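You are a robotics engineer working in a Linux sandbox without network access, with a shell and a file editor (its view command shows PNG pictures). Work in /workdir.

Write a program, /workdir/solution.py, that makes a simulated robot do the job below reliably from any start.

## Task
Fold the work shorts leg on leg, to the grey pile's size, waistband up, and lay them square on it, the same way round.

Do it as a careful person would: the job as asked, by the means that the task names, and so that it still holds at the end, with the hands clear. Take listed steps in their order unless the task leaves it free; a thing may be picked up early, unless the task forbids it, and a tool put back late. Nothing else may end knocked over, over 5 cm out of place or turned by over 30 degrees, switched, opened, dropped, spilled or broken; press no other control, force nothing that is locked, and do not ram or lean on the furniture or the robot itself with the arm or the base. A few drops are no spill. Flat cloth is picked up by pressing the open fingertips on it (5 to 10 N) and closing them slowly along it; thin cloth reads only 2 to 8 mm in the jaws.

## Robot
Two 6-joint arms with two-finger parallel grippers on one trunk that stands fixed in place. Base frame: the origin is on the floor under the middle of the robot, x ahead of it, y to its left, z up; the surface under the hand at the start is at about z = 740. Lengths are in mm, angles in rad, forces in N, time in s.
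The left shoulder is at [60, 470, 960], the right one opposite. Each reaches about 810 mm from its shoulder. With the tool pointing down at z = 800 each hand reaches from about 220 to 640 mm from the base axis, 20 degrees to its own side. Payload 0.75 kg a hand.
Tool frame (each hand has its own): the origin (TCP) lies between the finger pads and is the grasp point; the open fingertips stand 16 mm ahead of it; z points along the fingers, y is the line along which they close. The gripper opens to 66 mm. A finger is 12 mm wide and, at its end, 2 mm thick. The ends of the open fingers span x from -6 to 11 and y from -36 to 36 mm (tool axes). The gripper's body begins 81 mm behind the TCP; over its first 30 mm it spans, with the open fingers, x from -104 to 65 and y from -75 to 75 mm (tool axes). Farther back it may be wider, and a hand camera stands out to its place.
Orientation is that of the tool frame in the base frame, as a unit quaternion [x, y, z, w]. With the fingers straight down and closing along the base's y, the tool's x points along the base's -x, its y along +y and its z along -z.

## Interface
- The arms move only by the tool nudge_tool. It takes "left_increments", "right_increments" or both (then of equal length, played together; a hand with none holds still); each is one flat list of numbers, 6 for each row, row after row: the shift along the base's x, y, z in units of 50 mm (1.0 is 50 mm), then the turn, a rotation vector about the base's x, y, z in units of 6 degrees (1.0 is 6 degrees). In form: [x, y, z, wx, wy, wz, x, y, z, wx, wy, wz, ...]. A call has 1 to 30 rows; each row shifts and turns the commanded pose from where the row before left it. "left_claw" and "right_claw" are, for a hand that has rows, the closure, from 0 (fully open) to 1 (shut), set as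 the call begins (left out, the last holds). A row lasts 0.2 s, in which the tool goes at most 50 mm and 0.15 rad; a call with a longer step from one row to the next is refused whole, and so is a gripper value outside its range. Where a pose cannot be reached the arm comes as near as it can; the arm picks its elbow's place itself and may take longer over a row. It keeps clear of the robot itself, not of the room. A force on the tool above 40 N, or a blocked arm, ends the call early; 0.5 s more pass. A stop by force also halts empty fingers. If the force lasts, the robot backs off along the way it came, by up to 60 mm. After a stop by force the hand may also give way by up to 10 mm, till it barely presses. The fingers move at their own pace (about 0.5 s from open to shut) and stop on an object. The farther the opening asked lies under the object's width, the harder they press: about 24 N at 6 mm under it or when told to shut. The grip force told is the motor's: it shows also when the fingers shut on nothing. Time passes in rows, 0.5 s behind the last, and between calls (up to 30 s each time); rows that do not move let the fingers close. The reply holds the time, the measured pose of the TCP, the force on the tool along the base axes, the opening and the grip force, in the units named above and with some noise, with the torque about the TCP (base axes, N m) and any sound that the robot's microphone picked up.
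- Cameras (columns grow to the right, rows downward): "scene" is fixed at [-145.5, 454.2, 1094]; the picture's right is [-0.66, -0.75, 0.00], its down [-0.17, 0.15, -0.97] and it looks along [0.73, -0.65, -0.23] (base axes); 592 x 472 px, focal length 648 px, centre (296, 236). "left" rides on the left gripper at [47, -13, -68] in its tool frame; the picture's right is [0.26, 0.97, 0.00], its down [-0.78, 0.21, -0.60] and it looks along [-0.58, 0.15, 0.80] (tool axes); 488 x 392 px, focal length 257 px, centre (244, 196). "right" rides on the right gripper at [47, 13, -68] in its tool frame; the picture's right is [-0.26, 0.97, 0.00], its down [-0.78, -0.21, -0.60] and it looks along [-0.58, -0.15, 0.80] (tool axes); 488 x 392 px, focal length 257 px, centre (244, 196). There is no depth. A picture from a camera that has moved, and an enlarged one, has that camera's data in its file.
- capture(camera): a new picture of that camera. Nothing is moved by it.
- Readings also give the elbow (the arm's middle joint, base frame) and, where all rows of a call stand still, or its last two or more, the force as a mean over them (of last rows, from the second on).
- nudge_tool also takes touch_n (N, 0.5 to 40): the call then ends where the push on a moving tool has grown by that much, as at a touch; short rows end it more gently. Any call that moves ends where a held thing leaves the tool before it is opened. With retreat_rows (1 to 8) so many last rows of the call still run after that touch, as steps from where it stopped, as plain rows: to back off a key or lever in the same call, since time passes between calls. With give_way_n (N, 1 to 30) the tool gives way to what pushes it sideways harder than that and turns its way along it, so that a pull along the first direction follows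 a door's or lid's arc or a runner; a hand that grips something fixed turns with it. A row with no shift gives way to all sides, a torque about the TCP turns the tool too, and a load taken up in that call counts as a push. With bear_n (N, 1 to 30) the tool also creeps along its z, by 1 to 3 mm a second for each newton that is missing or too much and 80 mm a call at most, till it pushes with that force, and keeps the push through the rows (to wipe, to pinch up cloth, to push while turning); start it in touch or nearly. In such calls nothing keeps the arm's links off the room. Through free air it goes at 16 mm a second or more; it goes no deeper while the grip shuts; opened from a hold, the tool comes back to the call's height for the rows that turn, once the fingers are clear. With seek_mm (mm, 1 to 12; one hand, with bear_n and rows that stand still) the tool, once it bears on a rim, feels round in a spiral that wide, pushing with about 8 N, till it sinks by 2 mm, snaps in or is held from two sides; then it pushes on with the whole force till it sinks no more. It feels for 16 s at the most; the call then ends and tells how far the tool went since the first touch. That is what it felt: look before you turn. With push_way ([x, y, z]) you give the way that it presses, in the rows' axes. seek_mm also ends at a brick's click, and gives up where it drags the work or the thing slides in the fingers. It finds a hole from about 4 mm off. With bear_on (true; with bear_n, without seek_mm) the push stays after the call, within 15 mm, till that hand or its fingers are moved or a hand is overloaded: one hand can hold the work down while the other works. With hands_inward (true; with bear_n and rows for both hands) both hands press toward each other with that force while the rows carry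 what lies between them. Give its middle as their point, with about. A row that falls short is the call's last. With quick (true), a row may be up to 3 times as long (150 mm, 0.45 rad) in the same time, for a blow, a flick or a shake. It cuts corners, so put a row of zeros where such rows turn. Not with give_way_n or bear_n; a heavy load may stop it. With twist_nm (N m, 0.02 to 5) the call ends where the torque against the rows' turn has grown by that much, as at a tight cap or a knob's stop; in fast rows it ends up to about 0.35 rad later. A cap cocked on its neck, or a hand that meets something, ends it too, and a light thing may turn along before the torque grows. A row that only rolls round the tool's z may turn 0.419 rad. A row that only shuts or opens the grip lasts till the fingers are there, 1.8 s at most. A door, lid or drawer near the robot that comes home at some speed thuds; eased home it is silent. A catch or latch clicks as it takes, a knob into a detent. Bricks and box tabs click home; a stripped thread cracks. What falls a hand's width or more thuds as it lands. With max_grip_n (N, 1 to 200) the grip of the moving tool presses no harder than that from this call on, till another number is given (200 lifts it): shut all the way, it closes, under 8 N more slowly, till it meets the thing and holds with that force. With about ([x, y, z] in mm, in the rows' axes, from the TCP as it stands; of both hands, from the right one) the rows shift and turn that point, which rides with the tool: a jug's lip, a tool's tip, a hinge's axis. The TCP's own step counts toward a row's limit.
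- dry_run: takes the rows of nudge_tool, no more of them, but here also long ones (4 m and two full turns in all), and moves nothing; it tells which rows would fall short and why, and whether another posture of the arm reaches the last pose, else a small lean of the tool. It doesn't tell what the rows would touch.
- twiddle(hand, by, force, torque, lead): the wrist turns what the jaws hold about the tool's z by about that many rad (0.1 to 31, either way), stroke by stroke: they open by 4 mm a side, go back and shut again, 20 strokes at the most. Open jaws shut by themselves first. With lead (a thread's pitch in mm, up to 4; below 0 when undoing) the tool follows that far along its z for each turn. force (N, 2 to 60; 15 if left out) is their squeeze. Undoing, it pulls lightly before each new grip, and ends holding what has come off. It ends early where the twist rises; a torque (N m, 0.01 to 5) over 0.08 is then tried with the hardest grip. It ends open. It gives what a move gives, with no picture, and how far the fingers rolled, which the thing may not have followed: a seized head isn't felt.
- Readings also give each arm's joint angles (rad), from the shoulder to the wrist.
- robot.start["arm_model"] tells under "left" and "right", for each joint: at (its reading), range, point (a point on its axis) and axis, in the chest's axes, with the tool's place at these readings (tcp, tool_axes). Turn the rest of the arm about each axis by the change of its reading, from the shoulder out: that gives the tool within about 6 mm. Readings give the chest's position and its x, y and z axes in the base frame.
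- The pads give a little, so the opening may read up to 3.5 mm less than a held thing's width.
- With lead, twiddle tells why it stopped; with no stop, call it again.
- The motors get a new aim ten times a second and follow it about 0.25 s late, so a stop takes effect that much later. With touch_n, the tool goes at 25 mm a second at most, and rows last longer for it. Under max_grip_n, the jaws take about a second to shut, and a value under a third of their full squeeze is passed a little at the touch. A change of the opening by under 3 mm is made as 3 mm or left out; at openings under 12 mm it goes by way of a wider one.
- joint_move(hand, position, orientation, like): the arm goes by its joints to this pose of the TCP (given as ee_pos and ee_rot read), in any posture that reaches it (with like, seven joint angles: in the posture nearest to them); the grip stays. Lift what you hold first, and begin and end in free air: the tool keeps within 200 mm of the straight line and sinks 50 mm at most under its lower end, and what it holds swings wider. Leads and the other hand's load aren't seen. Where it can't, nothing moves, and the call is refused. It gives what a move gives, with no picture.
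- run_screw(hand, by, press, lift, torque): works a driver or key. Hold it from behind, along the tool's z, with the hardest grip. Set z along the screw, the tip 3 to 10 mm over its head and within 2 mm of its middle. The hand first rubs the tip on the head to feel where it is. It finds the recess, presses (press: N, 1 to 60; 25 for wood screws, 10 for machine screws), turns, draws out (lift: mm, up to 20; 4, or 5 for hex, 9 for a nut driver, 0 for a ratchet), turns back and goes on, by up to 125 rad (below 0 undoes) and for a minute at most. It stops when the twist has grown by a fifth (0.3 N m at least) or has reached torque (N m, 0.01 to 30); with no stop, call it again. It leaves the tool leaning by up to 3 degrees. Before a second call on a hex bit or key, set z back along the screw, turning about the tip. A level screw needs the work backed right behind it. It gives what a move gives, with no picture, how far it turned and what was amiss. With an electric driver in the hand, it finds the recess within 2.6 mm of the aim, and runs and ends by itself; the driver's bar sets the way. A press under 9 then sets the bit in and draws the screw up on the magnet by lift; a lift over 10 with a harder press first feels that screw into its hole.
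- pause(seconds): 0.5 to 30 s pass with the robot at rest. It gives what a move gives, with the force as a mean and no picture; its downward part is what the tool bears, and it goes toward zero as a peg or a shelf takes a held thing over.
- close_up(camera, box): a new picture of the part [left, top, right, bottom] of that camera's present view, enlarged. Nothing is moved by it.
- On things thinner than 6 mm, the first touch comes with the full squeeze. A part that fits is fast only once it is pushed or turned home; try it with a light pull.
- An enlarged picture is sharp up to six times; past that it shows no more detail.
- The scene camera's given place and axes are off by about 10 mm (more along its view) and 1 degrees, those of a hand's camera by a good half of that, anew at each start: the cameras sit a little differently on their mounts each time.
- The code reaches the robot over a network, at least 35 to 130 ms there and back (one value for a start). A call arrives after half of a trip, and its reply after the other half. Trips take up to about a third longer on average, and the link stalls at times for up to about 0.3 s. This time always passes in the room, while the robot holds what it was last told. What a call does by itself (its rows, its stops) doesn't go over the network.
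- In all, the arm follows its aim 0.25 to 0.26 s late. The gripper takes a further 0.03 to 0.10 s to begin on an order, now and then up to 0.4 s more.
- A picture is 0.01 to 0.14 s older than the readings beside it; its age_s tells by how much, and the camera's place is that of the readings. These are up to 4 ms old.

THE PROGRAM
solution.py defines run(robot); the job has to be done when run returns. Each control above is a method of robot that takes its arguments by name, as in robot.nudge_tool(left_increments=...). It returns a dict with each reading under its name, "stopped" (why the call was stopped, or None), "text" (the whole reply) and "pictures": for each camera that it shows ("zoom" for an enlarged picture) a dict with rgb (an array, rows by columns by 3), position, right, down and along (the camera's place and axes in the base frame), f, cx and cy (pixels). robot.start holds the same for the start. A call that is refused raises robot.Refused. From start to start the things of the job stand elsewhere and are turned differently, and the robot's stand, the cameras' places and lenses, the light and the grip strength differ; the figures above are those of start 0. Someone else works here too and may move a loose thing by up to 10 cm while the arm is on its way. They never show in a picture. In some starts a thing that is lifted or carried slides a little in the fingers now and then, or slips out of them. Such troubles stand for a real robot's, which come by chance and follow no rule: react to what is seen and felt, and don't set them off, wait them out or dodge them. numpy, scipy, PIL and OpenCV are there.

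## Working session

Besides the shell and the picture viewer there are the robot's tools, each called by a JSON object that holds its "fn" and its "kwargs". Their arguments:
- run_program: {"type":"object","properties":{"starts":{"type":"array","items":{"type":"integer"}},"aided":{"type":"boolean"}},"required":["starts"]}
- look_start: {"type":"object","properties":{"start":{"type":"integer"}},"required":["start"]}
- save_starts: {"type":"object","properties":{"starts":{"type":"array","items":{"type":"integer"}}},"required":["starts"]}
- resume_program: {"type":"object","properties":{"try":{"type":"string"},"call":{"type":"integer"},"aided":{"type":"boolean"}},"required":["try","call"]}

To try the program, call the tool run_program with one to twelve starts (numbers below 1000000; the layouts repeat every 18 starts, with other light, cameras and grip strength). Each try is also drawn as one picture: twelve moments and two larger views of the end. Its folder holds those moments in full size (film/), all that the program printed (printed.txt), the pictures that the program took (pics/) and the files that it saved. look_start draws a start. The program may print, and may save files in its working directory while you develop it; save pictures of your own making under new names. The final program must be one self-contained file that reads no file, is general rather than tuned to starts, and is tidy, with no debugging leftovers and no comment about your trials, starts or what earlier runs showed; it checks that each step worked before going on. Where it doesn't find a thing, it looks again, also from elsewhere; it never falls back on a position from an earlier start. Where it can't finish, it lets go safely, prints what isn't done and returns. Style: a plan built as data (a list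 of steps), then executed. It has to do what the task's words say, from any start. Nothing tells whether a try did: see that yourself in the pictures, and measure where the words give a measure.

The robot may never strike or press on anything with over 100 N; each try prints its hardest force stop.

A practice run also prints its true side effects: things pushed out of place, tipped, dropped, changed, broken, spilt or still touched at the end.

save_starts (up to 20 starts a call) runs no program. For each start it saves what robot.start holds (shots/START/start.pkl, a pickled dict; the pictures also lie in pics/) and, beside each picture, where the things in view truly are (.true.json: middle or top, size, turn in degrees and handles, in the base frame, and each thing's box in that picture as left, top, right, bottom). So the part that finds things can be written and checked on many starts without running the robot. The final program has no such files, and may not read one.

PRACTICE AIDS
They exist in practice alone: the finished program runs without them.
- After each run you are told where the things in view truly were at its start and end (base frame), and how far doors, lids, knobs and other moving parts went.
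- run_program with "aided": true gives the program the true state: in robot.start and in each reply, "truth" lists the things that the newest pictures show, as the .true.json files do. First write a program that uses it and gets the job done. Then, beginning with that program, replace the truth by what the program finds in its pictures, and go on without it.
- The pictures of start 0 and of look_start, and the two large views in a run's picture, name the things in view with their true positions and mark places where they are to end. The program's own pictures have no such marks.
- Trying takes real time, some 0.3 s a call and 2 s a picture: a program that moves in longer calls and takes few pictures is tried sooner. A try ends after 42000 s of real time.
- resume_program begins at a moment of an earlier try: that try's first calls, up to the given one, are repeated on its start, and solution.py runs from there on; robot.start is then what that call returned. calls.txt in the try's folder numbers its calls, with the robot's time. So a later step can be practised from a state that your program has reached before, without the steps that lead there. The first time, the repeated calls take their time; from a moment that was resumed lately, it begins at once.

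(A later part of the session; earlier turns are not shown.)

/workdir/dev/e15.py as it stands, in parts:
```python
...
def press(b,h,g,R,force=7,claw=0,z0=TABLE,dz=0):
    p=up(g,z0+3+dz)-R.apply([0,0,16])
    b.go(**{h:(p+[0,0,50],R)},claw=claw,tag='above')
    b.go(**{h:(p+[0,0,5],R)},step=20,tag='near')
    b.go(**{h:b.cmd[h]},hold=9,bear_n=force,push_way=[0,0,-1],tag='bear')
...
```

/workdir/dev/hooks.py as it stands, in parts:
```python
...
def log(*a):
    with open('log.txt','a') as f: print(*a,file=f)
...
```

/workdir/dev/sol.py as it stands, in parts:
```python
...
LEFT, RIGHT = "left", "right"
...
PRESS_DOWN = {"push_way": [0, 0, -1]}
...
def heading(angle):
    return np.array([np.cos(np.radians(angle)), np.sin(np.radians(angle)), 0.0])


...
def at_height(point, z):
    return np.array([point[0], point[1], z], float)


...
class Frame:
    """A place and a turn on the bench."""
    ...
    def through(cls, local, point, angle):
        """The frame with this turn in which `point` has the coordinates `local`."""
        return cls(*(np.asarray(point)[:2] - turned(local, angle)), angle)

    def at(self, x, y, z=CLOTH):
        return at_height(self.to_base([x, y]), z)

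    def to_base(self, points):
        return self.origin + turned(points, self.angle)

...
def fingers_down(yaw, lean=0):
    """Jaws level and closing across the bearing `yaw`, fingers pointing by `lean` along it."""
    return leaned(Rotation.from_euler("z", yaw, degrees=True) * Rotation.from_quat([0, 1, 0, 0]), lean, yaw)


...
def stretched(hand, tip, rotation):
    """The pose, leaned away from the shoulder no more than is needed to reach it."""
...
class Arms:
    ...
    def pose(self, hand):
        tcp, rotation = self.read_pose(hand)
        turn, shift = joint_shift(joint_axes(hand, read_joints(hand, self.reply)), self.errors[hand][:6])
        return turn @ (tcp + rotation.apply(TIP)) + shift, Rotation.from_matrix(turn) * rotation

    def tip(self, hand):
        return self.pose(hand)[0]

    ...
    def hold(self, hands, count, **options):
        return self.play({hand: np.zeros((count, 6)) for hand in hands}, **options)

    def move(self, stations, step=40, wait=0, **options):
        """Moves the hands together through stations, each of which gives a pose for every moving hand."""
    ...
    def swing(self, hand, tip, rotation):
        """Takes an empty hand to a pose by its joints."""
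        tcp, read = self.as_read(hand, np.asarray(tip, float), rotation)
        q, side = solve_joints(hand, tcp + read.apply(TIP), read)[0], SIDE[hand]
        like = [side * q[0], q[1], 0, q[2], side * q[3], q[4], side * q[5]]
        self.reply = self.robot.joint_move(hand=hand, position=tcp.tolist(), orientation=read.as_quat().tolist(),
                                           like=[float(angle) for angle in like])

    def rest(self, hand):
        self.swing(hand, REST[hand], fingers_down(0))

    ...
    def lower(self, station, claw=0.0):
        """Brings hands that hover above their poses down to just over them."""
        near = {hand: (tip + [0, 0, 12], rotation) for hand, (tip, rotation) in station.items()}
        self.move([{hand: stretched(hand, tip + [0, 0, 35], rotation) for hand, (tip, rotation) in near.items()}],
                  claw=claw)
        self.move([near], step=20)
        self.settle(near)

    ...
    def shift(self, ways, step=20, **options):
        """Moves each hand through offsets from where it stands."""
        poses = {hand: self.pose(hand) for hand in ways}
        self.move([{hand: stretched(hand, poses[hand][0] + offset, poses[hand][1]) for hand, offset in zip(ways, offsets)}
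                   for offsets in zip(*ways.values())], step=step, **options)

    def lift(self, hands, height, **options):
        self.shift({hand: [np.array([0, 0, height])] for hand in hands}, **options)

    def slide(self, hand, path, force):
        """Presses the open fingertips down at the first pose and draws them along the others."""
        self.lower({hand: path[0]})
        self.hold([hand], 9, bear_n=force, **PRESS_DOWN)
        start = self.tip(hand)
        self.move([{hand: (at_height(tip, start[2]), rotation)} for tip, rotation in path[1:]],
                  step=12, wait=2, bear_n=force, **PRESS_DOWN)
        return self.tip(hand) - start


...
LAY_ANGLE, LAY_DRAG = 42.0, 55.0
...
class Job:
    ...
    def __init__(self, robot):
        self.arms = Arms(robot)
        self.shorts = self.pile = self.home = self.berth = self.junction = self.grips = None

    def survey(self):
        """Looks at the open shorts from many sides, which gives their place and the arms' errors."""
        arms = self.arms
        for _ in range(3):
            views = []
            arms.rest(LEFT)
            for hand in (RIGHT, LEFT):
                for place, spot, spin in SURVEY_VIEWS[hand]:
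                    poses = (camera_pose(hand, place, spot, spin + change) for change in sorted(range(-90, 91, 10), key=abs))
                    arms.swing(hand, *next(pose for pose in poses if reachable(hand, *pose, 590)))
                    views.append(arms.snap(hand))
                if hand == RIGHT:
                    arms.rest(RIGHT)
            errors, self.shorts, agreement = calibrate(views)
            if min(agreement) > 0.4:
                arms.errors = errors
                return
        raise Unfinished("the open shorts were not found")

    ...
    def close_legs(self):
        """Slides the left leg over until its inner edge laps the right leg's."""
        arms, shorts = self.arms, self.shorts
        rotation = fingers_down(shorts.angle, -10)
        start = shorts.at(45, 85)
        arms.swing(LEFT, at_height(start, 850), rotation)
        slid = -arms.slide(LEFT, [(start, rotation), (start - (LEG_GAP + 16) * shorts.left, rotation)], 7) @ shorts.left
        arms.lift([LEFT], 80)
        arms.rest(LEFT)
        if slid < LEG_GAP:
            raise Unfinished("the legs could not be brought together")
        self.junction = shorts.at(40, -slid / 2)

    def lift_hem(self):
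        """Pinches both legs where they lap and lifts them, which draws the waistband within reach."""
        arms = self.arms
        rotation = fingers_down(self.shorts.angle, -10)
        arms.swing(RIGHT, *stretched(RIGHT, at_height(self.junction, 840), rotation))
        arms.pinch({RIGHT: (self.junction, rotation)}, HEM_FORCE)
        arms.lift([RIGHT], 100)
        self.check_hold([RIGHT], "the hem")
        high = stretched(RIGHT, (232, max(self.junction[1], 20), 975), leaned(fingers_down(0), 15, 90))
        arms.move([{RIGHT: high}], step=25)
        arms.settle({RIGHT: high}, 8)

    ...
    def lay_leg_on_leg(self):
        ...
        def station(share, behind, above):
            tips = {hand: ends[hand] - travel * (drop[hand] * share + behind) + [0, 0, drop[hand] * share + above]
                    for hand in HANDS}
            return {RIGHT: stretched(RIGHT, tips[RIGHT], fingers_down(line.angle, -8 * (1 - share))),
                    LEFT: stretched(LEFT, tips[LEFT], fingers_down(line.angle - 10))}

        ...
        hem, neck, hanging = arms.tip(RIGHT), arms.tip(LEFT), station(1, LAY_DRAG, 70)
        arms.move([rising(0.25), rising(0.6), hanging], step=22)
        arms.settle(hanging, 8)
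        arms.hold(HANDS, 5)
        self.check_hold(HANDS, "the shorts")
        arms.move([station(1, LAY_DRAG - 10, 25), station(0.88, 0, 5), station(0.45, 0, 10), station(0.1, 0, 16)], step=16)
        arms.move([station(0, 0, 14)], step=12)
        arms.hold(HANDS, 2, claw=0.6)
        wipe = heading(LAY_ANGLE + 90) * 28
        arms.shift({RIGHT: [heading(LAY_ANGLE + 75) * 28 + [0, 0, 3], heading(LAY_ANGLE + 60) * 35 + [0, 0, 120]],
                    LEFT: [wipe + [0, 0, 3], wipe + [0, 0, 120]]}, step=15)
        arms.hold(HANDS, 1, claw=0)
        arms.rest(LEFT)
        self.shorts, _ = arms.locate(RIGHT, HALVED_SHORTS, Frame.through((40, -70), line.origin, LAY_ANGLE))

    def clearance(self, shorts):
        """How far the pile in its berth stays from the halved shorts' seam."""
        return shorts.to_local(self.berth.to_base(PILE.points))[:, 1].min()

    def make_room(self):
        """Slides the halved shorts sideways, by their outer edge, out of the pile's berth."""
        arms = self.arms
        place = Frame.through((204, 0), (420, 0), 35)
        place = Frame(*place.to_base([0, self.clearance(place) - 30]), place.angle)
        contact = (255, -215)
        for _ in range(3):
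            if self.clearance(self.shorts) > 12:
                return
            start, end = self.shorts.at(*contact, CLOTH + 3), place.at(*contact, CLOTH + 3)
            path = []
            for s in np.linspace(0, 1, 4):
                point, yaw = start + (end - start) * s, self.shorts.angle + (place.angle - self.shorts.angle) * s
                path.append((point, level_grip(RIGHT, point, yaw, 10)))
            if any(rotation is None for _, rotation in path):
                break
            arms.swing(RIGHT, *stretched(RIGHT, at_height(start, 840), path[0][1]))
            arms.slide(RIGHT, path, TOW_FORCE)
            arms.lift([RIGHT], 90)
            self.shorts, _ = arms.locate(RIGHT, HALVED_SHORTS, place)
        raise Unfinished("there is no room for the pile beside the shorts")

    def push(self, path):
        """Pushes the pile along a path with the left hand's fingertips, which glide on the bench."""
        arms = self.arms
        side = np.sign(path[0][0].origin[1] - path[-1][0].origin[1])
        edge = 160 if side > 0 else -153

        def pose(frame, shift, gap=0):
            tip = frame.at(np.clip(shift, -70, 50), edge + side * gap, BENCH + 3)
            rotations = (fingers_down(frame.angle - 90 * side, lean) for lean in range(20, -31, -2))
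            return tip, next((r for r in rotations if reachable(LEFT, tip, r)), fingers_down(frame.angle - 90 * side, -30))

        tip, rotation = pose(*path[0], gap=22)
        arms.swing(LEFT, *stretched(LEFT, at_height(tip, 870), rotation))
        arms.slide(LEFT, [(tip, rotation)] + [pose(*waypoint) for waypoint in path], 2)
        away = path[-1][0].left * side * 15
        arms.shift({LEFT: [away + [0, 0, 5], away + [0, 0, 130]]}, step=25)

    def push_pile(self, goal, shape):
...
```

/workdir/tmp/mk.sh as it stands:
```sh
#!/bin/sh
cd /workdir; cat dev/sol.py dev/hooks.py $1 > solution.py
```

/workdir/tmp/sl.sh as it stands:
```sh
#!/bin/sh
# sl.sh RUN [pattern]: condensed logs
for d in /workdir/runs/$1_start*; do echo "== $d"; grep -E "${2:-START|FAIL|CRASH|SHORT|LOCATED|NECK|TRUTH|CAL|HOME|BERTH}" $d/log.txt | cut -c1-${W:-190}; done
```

```bash
cd /workdir && cat dev/hooks.py && cat dev/mock2.py && cat tmp/caps.py && ls runs/025_start13 runs/025_start13/pics && tmp/sl.sh 025 "STEP|START|FAIL|CRASH|SHORT|LOCATED|NECK|BERTH"
```

```text
# ======== development hooks (not part of the final program)
import json, pickle, traceback
np.set_printoptions(precision=1, suppress=True, linewidth=200)
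def log(*a):
    with open('log.txt','a') as f: print(*a,file=f)
Frame.__repr__=lambda s:'(%.0f,%.0f,%.1f)'%(*s.origin,s.angle)
LAYOUT={0:(378.1,176.9),1:(335.6,108.5),2:(335.4,109.5),3:(318.1,154.3),4:(423.7,249.8),5:(311.9,165.7),6:(387.7,316.0),7:(332.1,120.1),8:(330.4,123.2),9:(335.5,109.3),10:(326.3,134.6),11:(367.8,198.1),12:(328.8,127.9),13:(328.6,128.8),14:(327.8,129.8),15:(323.9,140.3),16:(273.6,91.3),17:(434.5,233.2)}
ZS={1:1007.5,2:1044.9,9:1016.3,12:1046.6,13:992.1,14:1009.7}
VARIANTS={}; STOP=None; RESUME=None; CUR={}
class Spy:
    def __init__(s,r): s.r=r; s.start=r.start; s.Refused=r.Refused; s.n=0; s.truth={}
    def call(s,name,**a):
        s.n+=1; r=getattr(s.r,name)(**a)
        for t in r.get('truth') or []: s.truth[t['name']+('L' if t['name']=='folded shorts' and t['centre'][2]<755 else '')]=t
        if name=='capture':
            with open('caps.jsonl','a') as f: f.write(json.dumps({'n':s.n,'cam':a['camera'],'step':CUR.get('step'),'errors':CUR['job'].arms.errors,**{k:v for k,v in {**CUR['job'].arms.reply,**r}.items() if k not in('pictures','text')}},default=lambda o:np.array(o).tolist())+'\n')
        if name in('nudge_tool','joint_move'):
            A=CUR['job'].arms; old=A.reply; A.reply=r; hs=[h for h in HANDS if h+'_increments' in a or a.get('hand')==h]
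            tag=','.join('%s=%s'%(k,v) for k,v in a.items() if k in('bear_n','max_grip_n',hs[0]+'_claw'))
            log('#%d t=%.0f %s %s'%(s.n,r['time'],name[0],tag),*['%s %s F=%s w=%s g=%s'%(h[0],A.tip(h),np.array(r[h+'_wrist_force']).round(),r[h+'_width'],r[h+'_gripper_force']) for h in hs],r['stopped'] or '',*['SHORT '+l[:200] for l in r['text'].split('\n') if 'out of reach' in l]); A.reply=old
        return r
    def __getattr__(s,name): return lambda **a:s.call(name,**a)
def tell(tag=''):
    T=CUR['spy'].truth; t=T.get('work shorts')
    if t: log('   TRUTH',tag,np.array(t['own_corners']).astype(int).tolist(),'neck',t['neck'],'top',t['top_z'],'open',t['lies_open'],'piles',[(*T[k]['centre'][:2],T[k]['yaw']+90) for k in('folded shorts','folded shortsL') if k in T])
def spy_on(cls,name,show):
    f=getattr(cls,name)
    def g(*a,**k):
        r=f(*a,**k); show(r,*a,**k); return r
    setattr(cls,name,g)
spy_on(Arms,'locate',lambda r,s,h,sh,g,**k:(log('   LOCATED',sh.colour,r[0],'guess',g),tell()))
spy_on(Shape,'fit',lambda r,s,p,*a:CUR.get('step')!='survey' and log('   fit',s.colour,len(p),r[0],round(r[1],2)))
spy_on(Arms,'settle',lambda r,s,st,*a:log('   settled',*['%s want %s err %s %s'%(h[0],p[0],s.tip(h)-p[0],np.degrees((s.pose(h)[1]*p[1].inv()).as_rotvec())) for h,p in st.items()]))
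spy_on(Job,'find_waistband',lambda r,s:(log('   NECK',r),tell()))
spy_on(Job,'check_hold',lambda r,s,*a:(s.arms.robot.capture(camera='scene'),tell(a[1])))
spy_on(Job,'survey',lambda r,s:log('   CAL',s.shorts,s.arms.errors))
spy_on(Job,'find_pile',lambda r,s:log('   BERTH',s.pile,s.berth))
def run(robot):
    spy=Spy(robot); job=Job(spy); CUR.update(spy=spy,job=job); first=0
    p=robot.start['left_ee_pos']; k=min(LAYOUT,key=lambda i:abs(np.array(LAYOUT[i])-p[:2]).sum()+abs(ZS.get(i,p[2])-p[2]))
    if RESUME:
        import base64; first,k,st,job.arms.errors=pickle.loads(base64.b64decode(RESUME))
        job.__dict__.update({a:Frame(*b[1:]) if isinstance(b,tuple) and b[0]=='F' else b for a,b in st.items()})
    globals().update(VARIANTS.get(k,{})); log('START',k,VARIANTS.get(k))
    for i,(name,step) in list(enumerate(PLAN))[first:]:
        CUR['step']=step.__name__; log('STEP',i,step.__name__,'after call',spy.n)
        pickle.dump((i,k,{a:('F',*b.origin,b.angle) if isinstance(b,Frame) else b for a,b in job.__dict__.items() if a!='arms'},job.arms.errors),open('state%d.pkl'%i,'wb'))
        try: getattr(job,step.__name__)()
        except (Unfinished,robot.Refused) as e: log('FAIL',e); print('FAIL',name,e); break
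        except Exception: log('CRASH',traceback.format_exc()); print('CRASH',name); break
        if step.__name__==STOP: return
    CUR['step']='withdraw'; job.withdraw(); tell('END'); log('HOME',job.home,job.pile)
"""kinematic stand-in with flat synthetic pictures: python3 dev/mock2.py start.."""
import sys,os; sys.path.insert(0,'/workdir/dev')
from mock import *
import cv2
class M2(Mock):
    def __init__(s,k,m):
        super().__init__(k); s.m=m; t=[t for t in s.truth if t['name']=='work shorts'][0]; o=np.mean(t['own_corners'][:2],0); s.o=o
        P=base.PILE[k]; s.pile=m.Frame(P[0],P[1],P[2]+90); s.green=m.Frame(o[0],o[1],0).to_base(m.OPEN_OUTLINE)
        for h in SH: s.q[h]=m.read_joints(h,s.start)
    def reply(s):
        r=super().reply()
        for h in SH: g=-1 if h=='left' else 1; q=s.q[h]; r[h+'_joint angles']=[g*q[0],q[1],0,q[2],g*q[3],q[4],g*q[5]]
        return r
    def capture(s,camera):
        r=s.reply(); m=s.m
        if camera=='scene': return r
        p,R=s.p[camera]; off,mt=m.camera_mount(camera); c=p+R.apply(off+m.TIP); A=R.as_matrix()@mt
        U,V=np.meshgrid(np.arange(488)+.5,np.arange(392)+.5); D=np.stack([(U-244)/257,(V-196)/257,U*0+1],-1)@A.T; im=np.zeros((392,488,3),'u1')+np.array([110,115,125],'u1')
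        for poly,z,col in (([(s.o[0]-38,-900),(s.o[0]+630,-900),(s.o[0]+630,720+s.o[1]),(s.o[0]-38,720+s.o[1])],740,(190,155,105)),(s.pile.to_base(m.PILE_OUTLINE),762,(100,108,118)),(s.green,744,(100,115,85))):
            X=c[:2]+D[...,:2]*((z-c[2])/np.minimum(D[...,2:],-1e-3)); T=cv2.fillPoly(np.zeros((2000,2000),'u1'),[np.rint(np.array(poly)+[500,1000]).astype('i4')],1)
            im[cv2.remap(T,(X[...,0]+500).astype('f4'),(X[...,1]+1000).astype('f4'),cv2.INTER_NEAREST)>0]=col
        F=cv2.fillPoly(np.zeros((392,488),'u1'),[np.array([(0,125),(145,131),(144,160),(40,392),(0,392)]),np.array([(333,175),(488,250),(488,392),(360,392),(320,198)])],1)>0
        im[F if camera=='left' else F[:,::-1]]=(22,22,24)
        r['pictures']={camera:dict(rgb=im,position=c,right=A[:,0],down=A[:,1],along=A[:,2],f=257.,cx=244.,cy=196.)}; return r
    def nudge_tool(s,**a):
        if a.get('bear_n') and not any(np.any(a.get(h+'_increments',[0])) for h in SH):
            for h in SH:
                if h+'_increments' in a: p,R=s.p[h]; s.p[h]=(p+[0,0,744-(p+R.apply([0,0,16]))[2]],R)
        return super().nudge_tool(**a)
os.chdir('/workdir/tmp')
for k in sys.argv[1:]:
    sp=importlib.util.spec_from_file_location('sol','/workdir/solution.py'); m=importlib.util.module_from_spec(sp); sp.loader.exec_module(m)
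    if os.path.exists('log.txt'): os.remove('log.txt')
    print('start',k); r=M2(int(k),m)
    def after(cls,name,f): m.spy_on(cls,name,f)
    def pulled(_,j):
        hem=j.arms.tip('right'); d=m.unit(r.o[:2]+[480,0]-hem[:2]); r.green=m.Frame.through((480,0),hem[:2]+d*335,m.bearing(d)).to_base(m.OPEN_OUTLINE)
    after(m.Job,'lift_hem',pulled)
    loc=m.Arms.locate
    def locate(s,h,shape,guess,**kw):
        if shape is m.HALVED_SHORTS: r.green=guess.to_base(m.HALVED_OUTLINE)
        return loc(s,h,shape,guess,**kw)
    m.Arms.locate=locate
    after(m.Job,'push',lambda _,j,path:setattr(r,'pile',path[-1][0])); after(m.Job,'lay_on_pile',lambda _,j:setattr(r,'green',r.green*0))
    m.run(r); print('  time',round(r.t),'calls',r.n)
    for l in open('log.txt'):
        if l.startswith(('FAIL','CRASH','   BERTH')) or os.environ.get('V') and not l.startswith(('#','   TRUTH','   settled')): print(l.rstrip()[:200])
        if l.startswith('CRASH'): os.system('tail -12 log.txt')
os.system('rm -f caps.jsonl state*.pkl')
import sys,json,glob,os; sys.path.insert(0,'/workdir/dev'); sys.path.insert(0,'/workdir/tmp')
from base import *
from tv import load
def caps(d):
    C=[json.loads(l) for l in open(d+'/caps.jsonl')]; F=[f for f in sorted(glob.glob(d+'/pics/*.png')) if not os.path.basename(f).startswith('000')]
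    assert len(C)==len(F),(len(C),len(F))
    for c,f in zip(C,F): c['file']=f
    return C
runs/025_start13:
calls.txt
caps.jsonl
film
film.png
log.txt
pics
printed.txt
solution.py
state0.pkl
state1.pkl
state2.pkl
state3.pkl
state4.pkl
state5.pkl
state6.pkl

runs/025_start13/pics:
000_left.json
000_left.png
000_right.json
000_right.png
000_scene.json
000_scene.png
004_right.json
004_right.png
006_right.json
006_right.png
009_right.json
009_right.png
011_right.json
011_right.png
013_right.json
013_right.png
017_left.json
017_left.png
019_left.json
019_left.png
022_left.json
022_left.png
024_left.json
024_left.png
027_left.json
027_left.png
029_left.json
029_left.png
031_left.json
031_left.png
051_scene.json
051_scene.png
054_left.json
054_left.png
057_left.json
057_left.png
067_scene.json
067_scene.png
073_scene.json
073_scene.png
083_right.json
083_right.png
093_right.json
093_right.png
095_right.json
095_right.png
105_right.json
105_right.png
107_right.json
107_right.png
117_right.json
117_right.png
== /workdir/runs/025_start13
START 13 None
STEP 0 survey after call 0
STEP 1 find_pile after call 22
   LOCATED grey (347,490,0.8) guess (409,487,0.0)
   BERTH (347,490,0.8) (388,155,2.0)
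STEP 2 close_legs after call 26
STEP 3 lift_hem after call 33
#37 t=52 n bear_n=18 r [232.  -37.1 741.3] F=[-0. -2. 11.] w=65.9 g=0.1  SHORT right hand out of reach, approached as far as the arm can: row 4 (row 4: the arm would meet the robot's body; s
#38 t=58 n right_claw=1,bear_n=18,max_grip_n=60 r [233.8 -35.6 741.2] F=[-1. -3. 11.] w=4.4 g=7.4  SHORT right hand out of reach, approached as far as the arm can: row 1 (row 1: the arm woul
STEP 4 pinch_waistband after call 42
   NECK (543,-22,-1.8)
STEP 5 lay_leg_on_leg after call 54
#63 t=101 n  l [501.4 325.  761.4] F=[ 5. -1. -2.] w=25.9 g=0.1 r [228.1  -1.7 754.2] F=[ 0. -2.  0.] w=26.3 g=0.2  SHORT right hand out of reach, approached as far as the arm can: row 2 (ro
   LOCATED green (184,-9,44.0) guess (165,3,42.0)
STEP 6 make_room after call 67
   LOCATED green (271,-100,31.0) guess (275,-149,35.0)
   LOCATED green (273,-103,30.1) guess (275,-149,35.0)
   LOCATED green (275,-98,28.6) guess (275,-149,35.0)
FAIL there is no room for the pile beside the shorts
== /workdir/runs/025_start4
START 4 None
STEP 0 survey after call 0
STEP 1 find_pile after call 22
   LOCATED grey (507,533,-0.8) guess (454,535,0.0)
   BERTH (507,533,-0.8) (411,206,-16.0)
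STEP 2 close_legs after call 26
STEP 3 lift_hem after call 33
STEP 4 pinch_waistband after call 42
   NECK (568,30,5.2)
STEP 5 lay_leg_on_leg after call 56
   LOCATED green (181,6,44.1) guess (165,17,42.0)
STEP 6 make_room after call 69
   LOCATED green (245,-63,31.4) guess (248,-111,35.0)
   LOCATED green (247,-64,29.9) guess (248,-111,35.0)
   LOCATED green (248,-64,29.4) guess (248,-111,35.0)
FAIL there is no room for the pile beside the shorts
```

```bash
cd /workdir && cat runs/025_start13/log.txt | cut -c1-220 | sed -n 25,140p; cat tmp/tv.py tmp/mont.py
```

```text
#27 t=36 j  l [237.4  86.2 848. ] F=[0. 0. 2.] w=65.9 g=0.1 
#28 t=37 n left_claw=0.0 l [238.1  84.  792.3] F=[ 1. -1.  1.] w=65.9 g=0.0 
#29 t=38 n  l [237.4  85.  755.4] F=[ 0. -1.  2.] w=65.9 g=0.1 
   settled l want [237.7  84.3 756. ] err [-0.4  0.7 -0.6] [-0.1 -0.1  0.1]
#30 t=41 n bear_n=7 l [237.5  84.8 741.6] F=[-1.  3. 12.] w=65.9 g=0.0 
#31 t=43 n bear_n=7 l [239.3  10.1 741.2] F=[-2.  7.  9.] w=65.9 g=0.0 
#32 t=45 n  l [231.1  13.5 801.8] F=[ 0. -0. -3.] w=65.9 g=0.0 
#33 t=47 j  l [331.2 468.7 995.5] F=[ 3. -1.  1.] w=65.9 g=0.0 
STEP 3 lift_hem after call 33
#34 t=48 j  r [227.1 -43.6 834.1] F=[-1. -3.  1.] w=65.9 g=0.1 
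#35 t=50 n right_claw=0.0 r [233.2 -34.5 794.2] F=[1. 0. 1.] w=65.9 g=0.1 
#36 t=50 n  r [231.5 -37.8 755.8] F=[ 1. -0.  2.] w=65.9 g=0.0 
   settled r want [230.8 -37.9 756. ] err [ 0.7  0.1 -0.2] [ 0.2 -0.   0. ]
#37 t=52 n bear_n=18 r [232.  -37.1 741.3] F=[-0. -2. 11.] w=65.9 g=0.1  SHORT right hand out of reach, approached as far as the arm can: row 4 (row 4: the arm would meet the robot's body; short by 0.0 mm and 0.0 rad)
#38 t=58 n right_claw=1,bear_n=18,max_grip_n=60 r [233.8 -35.6 741.2] F=[-1. -3. 11.] w=4.4 g=7.4  SHORT right hand out of reach, approached as far as the arm can: row 1 (row 1: the arm would meet the robot's body; short
#39 t=59 n right_claw=1,max_grip_n=200 r [233.8 -35.6 741.2] F=[-0. -2. 11.] w=4.4 g=7.0 
#40 t=60 n  r [230.6 -43.3 818.7] F=[ 0.  2. -3.] w=4.1 g=7.6 
   TRUTH the hem [[159, -277, 753], [115, 167, 753], [607, 195, 749], [646, -196, 750]] neck [650.0, 0.0, 743.0] top 840.0 open 0.89 piles [(336.0, 491.0, 2.0), (329.0, 496.0, -1.0)]
#42 t=62 n  r [234.5  24.9 969.8] F=[ 1.  1. -3.] w=4.1 g=7.4 
   settled r want [232.  20. 975.] err [ 2.5  4.9 -5.2] [-0.7  0.3 -0. ]
STEP 4 pinch_waistband after call 42
#43 t=64 j  l [ 503.8   22.2 1013.4] F=[-4.  2. -0.] w=65.9 g=0.1 
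#45 t=66 n  r [233.9  26.6 999.4] F=[ 1.  0. -3.] w=4.1 g=7.3 
   NECK (543,-22,-1.8)
   TRUTH  [[182, 5, 744], [173, 41, 749], [501, 179, 746], [456, -189, 749]] neck [539.0, -17.0, 741.0] top 1015.0 open 0.42 piles [(336.0, 491.0, 2.0), (329.0, 496.0, -1.0)]
#47 t=68 j  l [515.9 -17.6 828. ] F=[-4.  6.  0.] w=65.9 g=0.0 
#48 t=69 n left_claw=0.45 l [523.8 -22.7 795.3] F=[ 0. -1.  1.] w=35.9 g=0.1 
#49 t=70 n  l [520.3 -20.  756.4] F=[0. 0. 1.] w=35.9 g=0.2 
   settled l want [520.9 -21.  756. ] err [-0.6  1.1  0.4] [-0.1 -0.1 -0.1]
#50 t=73 n bear_n=12 l [523.7 -23.4 748.2] F=[-4.  5. 13.] w=36.3 g=0.3 
#51 t=80 n left_claw=1,bear_n=12,max_grip_n=60 l [524.7 -25.5 748.1] F=[-3.  3. 13.] w=5.5 g=5.0 
#52 t=81 n left_claw=1,max_grip_n=200 l [524.7 -25.5 748.1] F=[-2.  3. 13.] w=5.5 g=5.8 
#53 t=82 n  l [516.8 -16.3 757.7] F=[ 3. -4. -2.] w=5.2 g=5.3 
   TRUTH the waistband [[181, 4, 750], [174, 42, 754], [504, 164, 746], [451, -183, 750]] neck [533.0, -15.0, 764.0] top 1020.0 open 0.4 piles [(336.0, 491.0, 2.0), (329.0, 496.0, -1.0)]
STEP 5 lay_leg_on_leg after call 54
#55 t=87 n  l [715.  141.8 996.9] F=[-3.  1. -3.] w=5.2 g=4.6 r [ 482.  -182.7 1059.1] F=[-4. -3. -4.] w=4.1 g=6.9 
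#56 t=88 n  l [714.8 153.9 991.8] F=[ 7. -4. -1.] w=5.2 g=4.4 r [ 485.8 -183.6 1035.7] F=[7. 6. 1.] w=4.1 g=7.7 
#57 t=89 n  r [ 484.5 -185.  1047. ] F=[ 6.  5. -0.] w=4.1 g=7.5 
   settled r want [ 484.9 -185.8 1048. ] err [-0.4  0.9 -1. ] [0.1 0.  0.3] l want [714.1 156.5 996. ] err [-0.  -3.3 -5. ] [-0.4  0.4 -0. ]
#58 t=90 n  l [713.8 152.9 991.4] F=[ 7. -6. -1.] w=5.2 g=4.6 r [ 484.4 -185.  1047.4] F=[ 6.  5. -0.] w=4.1 g=7.3 
   TRUTH the shorts [[466, -268, 800], [391, -213, 803], [679, 161, 807], [736, 116, 806]] neck [722.0, 176.0, 989.0] top 1060.0 open 0.14 piles [(336.0, 491.0, 2.0), (329.0, 496.0, -1.0)]
#60 t=96 n  l [523.1 281.5 790.6] F=[ 2. -5. -2.] w=5.2 g=4.6 r [264.4 -46.7 798. ] F=[ 2. -0.  0.] w=4.1 g=6.9 
#61 t=98 n  l [519.5 292.5 768. ] F=[-2. -2.  1.] w=5.2 g=4.3 r [243.8 -22.1 753.9] F=[ 0. -2.  1.] w=4.4 g=7.9 
#62 t=100 n left_claw=0.6 l [523.6 304.4 767.2] F=[0. 0. 1.] w=25.9 g=0.1 r [238.3 -21.  752.6] F=[-1. -3.  1.] w=26.3 g=0.0 
#63 t=101 n  l [501.4 325.  761.4] F=[ 5. -1. -2.] w=25.9 g=0.1 r [228.1  -1.7 754.2] F=[ 0. -2.  0.] w=26.3 g=0.2  SHORT right hand out of reach, approached as far as the arm can: row 2 (row 2: the arm would meet the ro
#64 t=103 n left_claw=0 l [501.8 325.  761.3] F=[ 2. -1.  1.] w=65.9 g=0.0 r [234.9  -3.3 754.2] F=[ 0. -5.  2.] w=65.9 g=0.1 
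#65 t=104 j  l [331.8 469.  995.5] F=[ 2. -1.  0.] w=65.9 g=0.0 
#66 t=106 j  r [ 324.   -86.3 1030.4] F=[-0.  0. -2.] w=65.9 g=0.1 
   fit green 716 (184,-9,44.0) 0.94
   LOCATED green (184,-9,44.0) guess (165,3,42.0)
   TRUTH  [[400, -226, 761], [384, -216, 741], [637, 199, 741], [646, 187, 766]] neck [510.0, 321.0, 760.0] top 773.0 open 0.5 piles [(336.0, 491.0, 2.0), (329.0, 496.0, -1.0)]
STEP 6 make_room after call 67
#68 t=108 j  r [511.1   9.8 828.7] F=[-4. -4.  1.] w=65.9 g=0.1 
#69 t=109 n right_claw=0.0 r [519.4  15.1 799. ] F=[-0.  1.  1.] w=65.9 g=0.2 
#70 t=110 n  r [516.4  11.8 757.7] F=[-2. -2.  1.] w=65.9 g=0.0 
   settled r want [516.6  13.3 759. ] err [-0.2 -1.5 -1.3] [-0.2  0.   0.1]
#71 t=113 n bear_n=9 r [519.1  14.2 748.4] F=[-5. -5. 10.] w=65.9 g=0.0 
#72 t=117 n bear_n=9 r [ 599.4 -158.9  748.3] F=[-6. -0.  9.] w=65.9 g=0.0 
#73 t=119 n  r [ 600.7 -182.7  804.9] F=[ 1.  1. -2.] w=65.9 g=0.0 
#74 t=120 j  r [ 404.4 -234.1 1035.3] F=[4. 3. 0.] w=65.9 g=0.2 
   fit green 677 (272,-97,30.0) 0.76
#76 t=123 j  r [ 547.8 -118.3  982.9] F=[-4. -3.  0.] w=65.9 g=0.1 
   fit green 1309 (271,-100,31.0) 0.87
   LOCATED green (271,-100,31.0) guess (275,-149,35.0)
   TRUTH  [[429, -364, 755], [414, -346, 741], [747, 1, 741], [755, -13, 765]] neck [641.0, 140.0, 760.0] top 771.0 open 0.49 piles [(336.0, 491.0, 2.0), (329.0, 496.0, -1.0)]
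#78 t=126 j  r [ 596.4 -155.4  831.7] F=[-3. -1.  1.] w=65.9 g=0.1 
#79 t=127 n right_claw=0.0 r [ 600.8 -152.1  796.6] F=[0. 1. 1.] w=65.9 g=0.0 
#80 t=128 n  r [ 600.  -153.2  758.6] F=[-0.  0.  1.] w=65.9 g=0.1 
   settled r want [ 600.2 -153.4  759. ] err [-0.2  0.2 -0.4] [ 0.   0.2 -0.2]
#81 t=130 n bear_n=9 r [ 602.2 -152.5  748.2] F=[-4. -2. 11.] w=65.9 g=0.0 
#82 t=132 n bear_n=9 r [ 599.1 -156.1  748.3] F=[ 3.  6. 11.] w=65.5 g=0.0 
#83 t=133 n  r [ 602.5 -184.5  805. ] F=[ 1.  0. -2.] w=65.9 g=0.0 
#84 t=135 j  r [ 404.7 -234.6 1036.2] F=[4. 3. 0.] w=65.9 g=0.0 
   fit green 694 (275,-98,28.9) 0.77
#86 t=137 j  r [ 549.2 -125.3  982.5] F=[-4. -4. -1.] w=65.9 g=0.1 
   fit green 1320 (273,-103,30.1) 0.87
   LOCATED green (273,-103,30.1) guess (275,-149,35.0)
   TRUTH  [[426, -368, 755], [412, -350, 741], [750, -8, 741], [759, -24, 763]] neck [646.0, 130.0, 762.0] top 770.0 open 0.49 piles [(336.0, 491.0, 2.0), (329.0, 496.0, -1.0)]
#88 t=140 j  r [ 596.9 -163.   831.3] F=[-4. -1.  0.] w=65.9 g=0.0 
#89 t=141 n right_claw=0.0 r [ 599.  -162.2  791.7] F=[-4. -4.  0.] w=65.9 g=0.0 
#90 t=142 n  r [ 602.6 -160.3  759.8] F=[-3. -2.  1.] w=65.9 g=0.1 
   settled r want [ 601.1 -160.9  759. ] err [1.5 0.5 0.8] [ 0.1 -0.2 -0.2]
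#91 t=144 n bear_n=9 r [ 607.4 -158.3  748.2] F=[-3. -1. 10.] w=65.9 g=0.1 
#92 t=146 n bear_n=9 r [ 602.9 -160.9  748.2] F=[ 3.  5. 11.] w=65.5 g=0.0 
#93 t=148 n  r [ 601.1 -181.8  805.3] F=[ 1.  1. -1.] w=65.9 g=0.1 
#94 t=149 j  r [ 404.3 -233.5 1035.9] F=[5. 3. 1.] w=65.9 g=0.0 
   fit green 697 (275,-98,28.6) 0.81
   LOCATED green (275,-98,28.6) guess (275,-149,35.0)
   TRUTH  [[424, -369, 755], [410, -351, 741], [751, -14, 741], [760, -31, 762]] neck [650.0, 124.0, 762.0] top 769.0 open 0.49 piles [(336.0, 491.0, 2.0), (329.0, 496.0, -1.0)]
FAIL there is no room for the pile beside the shorts
#96 t=151 n left_claw=0 l [328.8 470.3 995.6] F=[-0. -0. -0.] w=65.9 g=0.0 r [ 403.6 -233.7 1036. ] F=[4. 2. 1.] w=65.9 g=0.0 
#97 t=152 j  l [328.8 470.3 995.7] F=[ 1. -1. -1.] w=65.9 g=0.0 
#98 t=153 j  r [ 329.1 -399.   995.4] F=[4. 0. 1.] w=65.9 g=0.0 
   TRUTH END [[424, -369, 755], [410, -351, 741], [751, -14, 741], [760, -31, 762]] neck [650.0, 124.0, 762.0] top 769.0 open 0.49 piles [(336.0, 491.0, 2.0), (329.0, 496.0, -1.0)]
HOME (347,490,0.8) (347,490,0.8)
import sys,json; sys.path.insert(0,'/workdir/dev')
from base import *
from PIL import Image
def load(f):
    p={k:(np.array(v) if isinstance(v,list) else v) for k,v in json.load(open(f[:-4]+'.json')).items()}
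    p['rgb']=np.array(Image.open(f).convert('RGB')); return p
if __name__=='__main__':
    import os
    box=[float(v) for v in os.environ.get('BOX','140,820,-400,750,1.3').split(',')]
    ims=[]
    for f in sys.argv[2:]:
        t=topview(load(f),*box[:4],s=box[4]).copy()
        for x in range(200,900,100): cv2.putText(t,str(x),(0,int((box[1]-x)/box[4])),0,.35,(255,255,0))
        for y in range(-400,800,100): cv2.putText(t,'|'+str(y),(int((box[3]-y)/box[4]),t.shape[0]-3),0,.35,(255,255,0))
        cv2.putText(t,f[5:].replace('/pics',''),(30,10),0,.4,(255,255,255)); ims.append(t)
    c=int(sys.argv[1])
    while len(ims)%c: ims.append(ims[0]*0)
    Image.fromarray(np.vstack([np.hstack(ims[i:i+c]) for i in range(0,len(ims),c)])).save('/workdir/tmp/m1.png')
from PIL import Image, ImageDraw
import sys
def mont(files,out,cols,w=None,labels=None):
    ims=[Image.open(f).convert('RGB') for f in files]
    if w: ims=[im.resize((w,int(im.height*w/im.width))) for im in ims]
    W=max(i.width for i in ims);H=max(i.height for i in ims)
    rows=(len(ims)+cols-1)//cols
    M=Image.new('RGB',(W*cols,H*rows))
    for k,im in enumerate(ims):
        if labels: ImageDraw.Draw(im).text((3,3),str(labels[k]),fill=(255,255,0))
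        M.paste(im,((k%cols)*W,(k//cols)*H))
    M.save(out)
if __name__=='__main__':
    out=sys.argv[1];cols=int(sys.argv[2]);w=int(sys.argv[3]);f=sys.argv[4:]
    mont(f,out,cols,w or None,[x[-28:] for x in f])
```

```bash
cd /workdir && ls runs/025_start4/pics/*.png | tail -8; python3 tmp/mont.py tmp/m1.png 3 488 runs/025_start13/pics/083_right.png runs/025_start13/pics/093_right.png runs/025_start13/pics/095_right.png $(ls runs/025_start4/pics/*right.png | tail -6 | head -3)
```

```text
runs/025_start4/pics/074_scene.png
runs/025_start4/pics/084_right.png
runs/025_start4/pics/094_right.png
runs/025_start4/pics/097_right.png
runs/025_start4/pics/106_right.png
runs/025_start4/pics/109_right.png
runs/025_start4/pics/118_right.png
runs/025_start4/pics/120_right.png
```

View /workdir/tmp/m1.png

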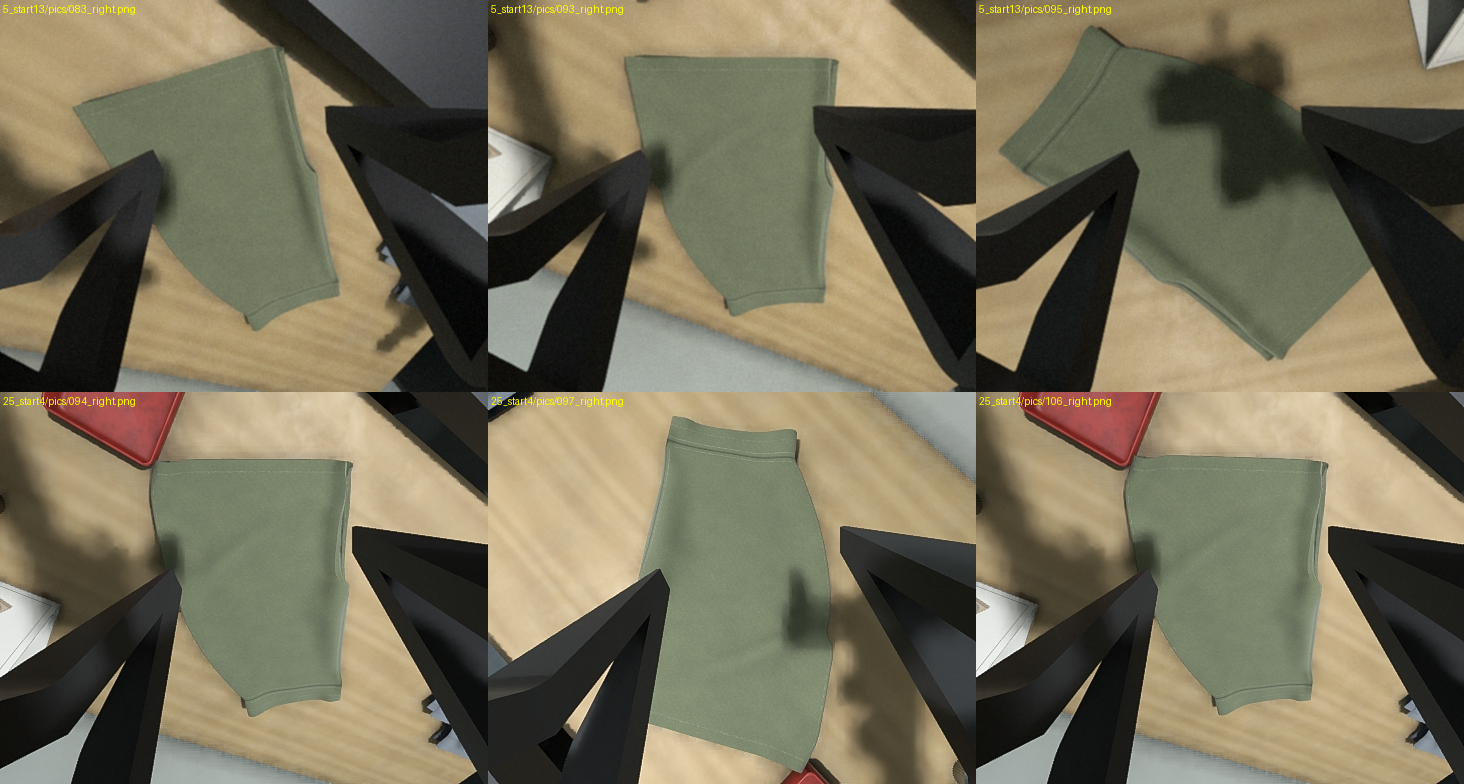

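```bash
cd /workdir && sed -n 78,90p runs/025_start13/calls.txt | cut -c1-150; sed -n 80,90p runs/025_start4/calls.txt | cut -c1-150; cat runs/025_start4/printed.txt | tail -20; grep -n "SHORT\|#6[0-9] " runs/025_start4/log.txt | cut -c1-200
```

```text
78 125.7 s joint_move
79 126.6 s nudge_tool
80 127.6 s nudge_tool
81 130.0 s nudge_tool
82 131.6 s nudge_tool
83 133.3 s nudge_tool
84 134.9 s joint_move
85 135.0 s capture
86 137.4 s joint_move
87 137.6 s capture
88 140.1 s joint_move
89 140.9 s nudge_tool
90 142.1 s nudge_tool
80 124.0 s joint_move
81 124.8 s nudge_tool
82 126.0 s nudge_tool
83 128.3 s nudge_tool
84 129.9 s nudge_tool
85 131.5 s nudge_tool
86 133.1 s joint_move
87 133.1 s capture
88 136.1 s joint_move
89 136.2 s capture
90 138.9 s joint_move
FAIL make room for the pile there is no room for the pile beside the shorts
67:#60 t=89 n  l [ 716.6  169.1 1001.8] F=[ 7. -5. -1.] w=4.1 g=27.6 r [ 485.9 -171.  1048.8] F=[7. 6. 1.] w=4.6 g=4.7 
69:#62 t=95 n  l [522.5 296.2 791.4] F=[ 4. -4. -2.] w=3.8 g=27.3 r [259.5 -31.4 797.3] F=[-0. -2.  0.] w=4.6 g=4.1 
70:#63 t=97 n  l [519.6 306.2 768.6] F=[-1. -1.  1.] w=3.8 g=26.8 r [242.1  -7.4 753.8] F=[-1. -4.  2.] w=4.6 g=5.4 
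71:#64 t=98 n left_claw=0.6 l [520.8 311.5 768. ] F=[-1.  1.  2.] w=26.7 g=0.0 r [242.1  -7.9 753.8] F=[-1. -3.  0.] w=26.7 g=0.0 
72:#65 t=101 n  l [499.6 334.2 873.4] F=[ 1.  1. -2.] w=26.7 g=0.2 r [229.2  27.  854.4] F=[ 0.  1. -2.] w=26.7 g=0.1 
73:#66 t=102 n left_claw=0 l [499.9 334.1 874.1] F=[ 2. -0. -2.] w=65.9 g=0.1 r [230.4  27.2 855.6] F=[ 0.  4. -1.] w=65.6 g=0.0 
74:#67 t=104 j  l [331.2 469.5 995.2] F=[ 2. -1.  0.] w=65.9 g=0.0 
75:#68 t=105 j  r [331.3 -69.9 983.8] F=[4. 3. 0.] w=65.6 g=0.0 
```

```bash
cd /workdir
python3 - <<'E'
s=open('dev/sol.py').read()
def rep(a,b):
    global s
    assert s.count(a)==1,(s.count(a),a)
    s=s.replace(a,b)
rep('''    def lift(self, hands, height, **options):
        self.shift({hand: [np.array([0, 0, height])] for hand in hands}, **options)
''','''    def lift(self, hands, height):
        """Raises the hands; after pressing, the first move is partly spent on easing the press."""
        goal = {hand: stretched(hand, self.tip(hand) + [0, 0, height], self.pose(hand)[1]) for hand in hands}
        self.move([goal], step=20)
        if any(self.tip(hand)[2] < goal[hand][0][2] - 0.4 * height for hand in hands):
            self.move([goal], step=20)
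''')
rep('''        """Presses the open fingertips down at the first pose and draws them along the others."""
        self.lower({hand: path[0]})
        self.hold([hand], 9, bear_n=force, **PRESS_DOWN)
        start = self.tip(hand)
        self.move([{hand: (at_height(tip, start[2]), rotation)} for tip, rotation in path[1:]],
                  step=12, wait=2, bear_n=force, **PRESS_DOWN)
        return self.tip(hand) - start
''','''        """Presses the open fingertips down at the first pose, draws them along the others and lifts them off."""
        self.lower({hand: path[0]})
        self.hold([hand], 9, bear_n=force, **PRESS_DOWN)
        start = self.tip(hand)
        stations = [{hand: (at_height(tip, start[2]), rotation)} for tip, rotation in path[1:]]
        self.move(stations, step=12, wait=2, bear_n=force, **PRESS_DOWN)
        lag = at_height(path[-1][0] - self.tip(hand), 0)
        if np.linalg.norm(lag) > 6:
            self.move(stations[-1:], step=12, wait=2, bear_n=force, **PRESS_DOWN)
        slid, back = self.tip(hand) - start, -lag.clip(-25, 25) + away
        self.shift({hand: [back + [0, 0, 2 * force], back + [0, 0, 2 * force + 110]]}, step=25)
        return slid
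''')
rep("def slide(self, hand, path, force):","def slide(self, hand, path, force, away=0):")
rep('''        arms.lift([LEFT], 80)
        arms.rest(LEFT)
''','''        arms.rest(LEFT)
''')
rep('''        arms.slide(LEFT, [(tip, rotation)] + [pose(*waypoint) for waypoint in path], 2)
        away = path[-1][0].left * side * 15
        arms.shift({LEFT: [away + [0, 0, 5], away + [0, 0, 130]]}, step=25)
''','''        arms.slide(LEFT, [(tip, rotation)] + [pose(*waypoint) for waypoint in path], 2, path[-1][0].left * side * 15)
''')
rep('''            arms.lift([RIGHT], 90)
''','')
rep('''self.junction = shorts.at(40, -slid / 2)''','''self.junction = shorts.at(43, -slid / 2)''')
rep('''        rotation = fingers_down(self.shorts.angle, -10)
        arms.swing(RIGHT''','''        rotation = fingers_down(self.shorts.angle, -18)
        arms.swing(RIGHT''')
rep("-8 * (1 - share)","-15 * (1 - share)")
rep('''        wipe = heading(LAY_ANGLE + 90) * 28
        arms.shift({RIGHT: [heading(LAY_ANGLE + 75) * 28 + [0, 0, 3], heading(LAY_ANGLE + 60) * 35 + [0, 0, 120]],
                    LEFT: [wipe + [0, 0, 3], wipe + [0, 0, 120]]}, step=15)
''','''        arms.shift({RIGHT: [heading(LAY_ANGLE + 62) * 28], LEFT: [heading(LAY_ANGLE + 90) * 28]}, step=15)
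        arms.shift({RIGHT: [np.array([10, 10, 120])], LEFT: [np.array([0, 0, 120])]})
''')
rep('''        place = Frame.through((204, 0), (420, 0), 35)
        place = Frame(*place.to_base([0, self.clearance(place) - 30]), place.angle)
''','''        place = Frame.through((204, 0), (self.hem[0] + 235, 0.3 * self.hem[1]), 36)
        place = Frame(*place.to_base([0, self.clearance(place) - 26]), place.angle)
''')
rep("if self.clearance(self.shorts) > 12:","if self.clearance(self.shorts) > 8:")
rep("self.shorts = self.pile = self.home = self.berth = self.junction = self.grips = None","self.shorts = self.hem = self.pile = self.home = self.berth = self.junction = self.grips = None")
rep("                arms.errors = errors\n","                arms.errors, self.hem = errors, self.shorts.origin\n")
open('dev/sol.py','w').write(s)
E
tmp/mk.sh; python3 dev/mock2.py 13 4 6 7 10 17
```

```text
start 13
  call 48: left table [535.7   6.  757.3] 738.0
  call 49: left table [535.7   6.  757.3] 738.0
  call 50: left table [535.7   6.  757.3] 738.0
  time 263 calls 138
   BERTH (336,490,2.1) (388,155,2.0)
start 4
FAIL take the second fold line the fold line is out of reach
  time 184 calls 99
   BERTH (501,531,0.0) (411,206,-16.0)
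FAIL the fold line is out of reach
start 6
FAIL take the second fold line the fold line is out of reach
  time 185 calls 99
   BERTH (335,609,2.1) (388,155,2.0)
FAIL the fold line is out of reach
start 7
  call 55: left table [532.5 -22.3 756.6] 737.0
  call 56: left table [532.5 -22.3 756.6] 737.0
  call 57: left table [532.5 -22.3 756.6] 737.0
FAIL take the second fold line the fold line is out of reach
  time 187 calls 106
   BERTH (415,435,6.1) (404,187,-10.0)
FAIL the fold line is out of reach
start 10
  call 48: left table [535.7   6.  757.3] 738.0
  call 49: left table [535.7   6.  757.3] 738.0
  call 50: left table [535.7   6.  757.3] 738.0
  time 263 calls 138
   BERTH (370,493,-4.0) (388,155,2.0)
start 17
FAIL take the second fold line the fold line is out of reach
  time 184 calls 99
   BERTH (422,535,1.1) (402,179,-8.0)
FAIL the fold line is out of reach
```

```bash
cd /workdir && python3 - <<'E'
s=open('dev/sol.py').read()
def rep(a,b):
    global s
    assert s.count(a)==1,(s.count(a),a)
    s=s.replace(a,b)
rep("(self.hem[0] + 235, 0.3 * self.hem[1]), 36)","(420, 0), 36)")
rep("self.shorts = self.hem = self.pile","self.shorts = self.pile")
rep("                arms.errors, self.hem = errors, self.shorts.origin\n","                arms.errors = errors\n")
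open('dev/sol.py','w').write(s)
E
tmp/mk.sh; python3 dev/mock2.py 13 4 6 7 10 17 | grep -v "left table"
cat > tmp/res.sh <<'E'
#!/bin/sh
# res.sh RUNDIR STEP [extra python]: build a solution that resumes at that step
cd /workdir; echo "RESUME='$(base64 -w0 runs/$1/state$2.pkl)'" > tmp/var.py; echo "$3" >> tmp/var.py; tmp/mk.sh tmp/var.py; grep "STEP $2 " runs/$1/log.txt
E
chmod +x tmp/res.sh; tmp/res.sh 025_start13 6
```

```text
start 13
  time 263 calls 138
   BERTH (336,490,2.1) (388,155,2.0)
start 4
  call 113: right platform [270.8 147.5 806.2]
  time 263 calls 138
   BERTH (501,531,0.0) (411,206,-16.0)
start 6
  time 266 calls 138
   BERTH (335,609,2.1) (388,155,2.0)
start 7
  call 120: right platform [262.  115.9 808.7]
  time 266 calls 145
   BERTH (415,435,6.1) (404,187,-10.0)
start 10
  time 263 calls 138
   BERTH (370,493,-4.0) (388,155,2.0)
start 17
  call 113: right platform [253.4 104.5 811.6]
  time 263 calls 138
   BERTH (422,535,1.1) (402,179,-8.0)
STEP 6 make_room after call 67
```

{"fn": "resume_program", "kwargs": {"try": "025_start13", "call": 67, "aided": true}}

```text
start 13: the program ran to its end; ended at 280 s after 97 calls; force stops 1, the hardest at 44 N; side effects: shorts is still touched; picture: runs/026_start13/film.png
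truly, at the start (base frame, mm): work shorts middle [423.0, 0.0, 743.0], its own corners (two of the hem, then the upper outer ends) [[185.0, -317.0, 746.0], [185.0, 317.0, 746.0], [665.0, 198.0, 747.0], [664.0, -195.0, 750.0]], the middle of its top edge [665.0, 0.0, 743.0], 100% lying open; scrap tray middle [280.0, -420.0, 756.0], turned -90.0 degrees; folded shorts middle [336.0, 491.0, 764.0], turned -88.0 degrees
truly, at the end (base frame, mm): work shorts middle [300.0, 539.0, 782.0], its own corners (two of the hem, then the upper outer ends) [[272.0, 421.0, 775.0], [325.0, 400.0, 775.0], [465.0, 479.0, 773.0], [458.0, 460.0, 786.0]], the middle of its top edge [472.0, 652.0, 796.0], 30% lying open; folded shorts middle [329.0, 495.0, 764.0], turned -95.0 degrees; folded shorts middle [327.0, 480.0, 748.0], turned -94.0 degrees; scrap tray middle [280.0, -420.0, 756.0], turned -90.0 degrees; worn gear middle [305.0, -560.0, 782.0], turned -90.0 degrees; ratchet cover middle [305.0, -573.0, 780.0], turned -90.0 degrees; worn pawl middle [305.0, -592.0, 778.0], turned -90.0 degrees; new gear middle [500.0, -530.0, 765.0], turned -70.0 degrees
```

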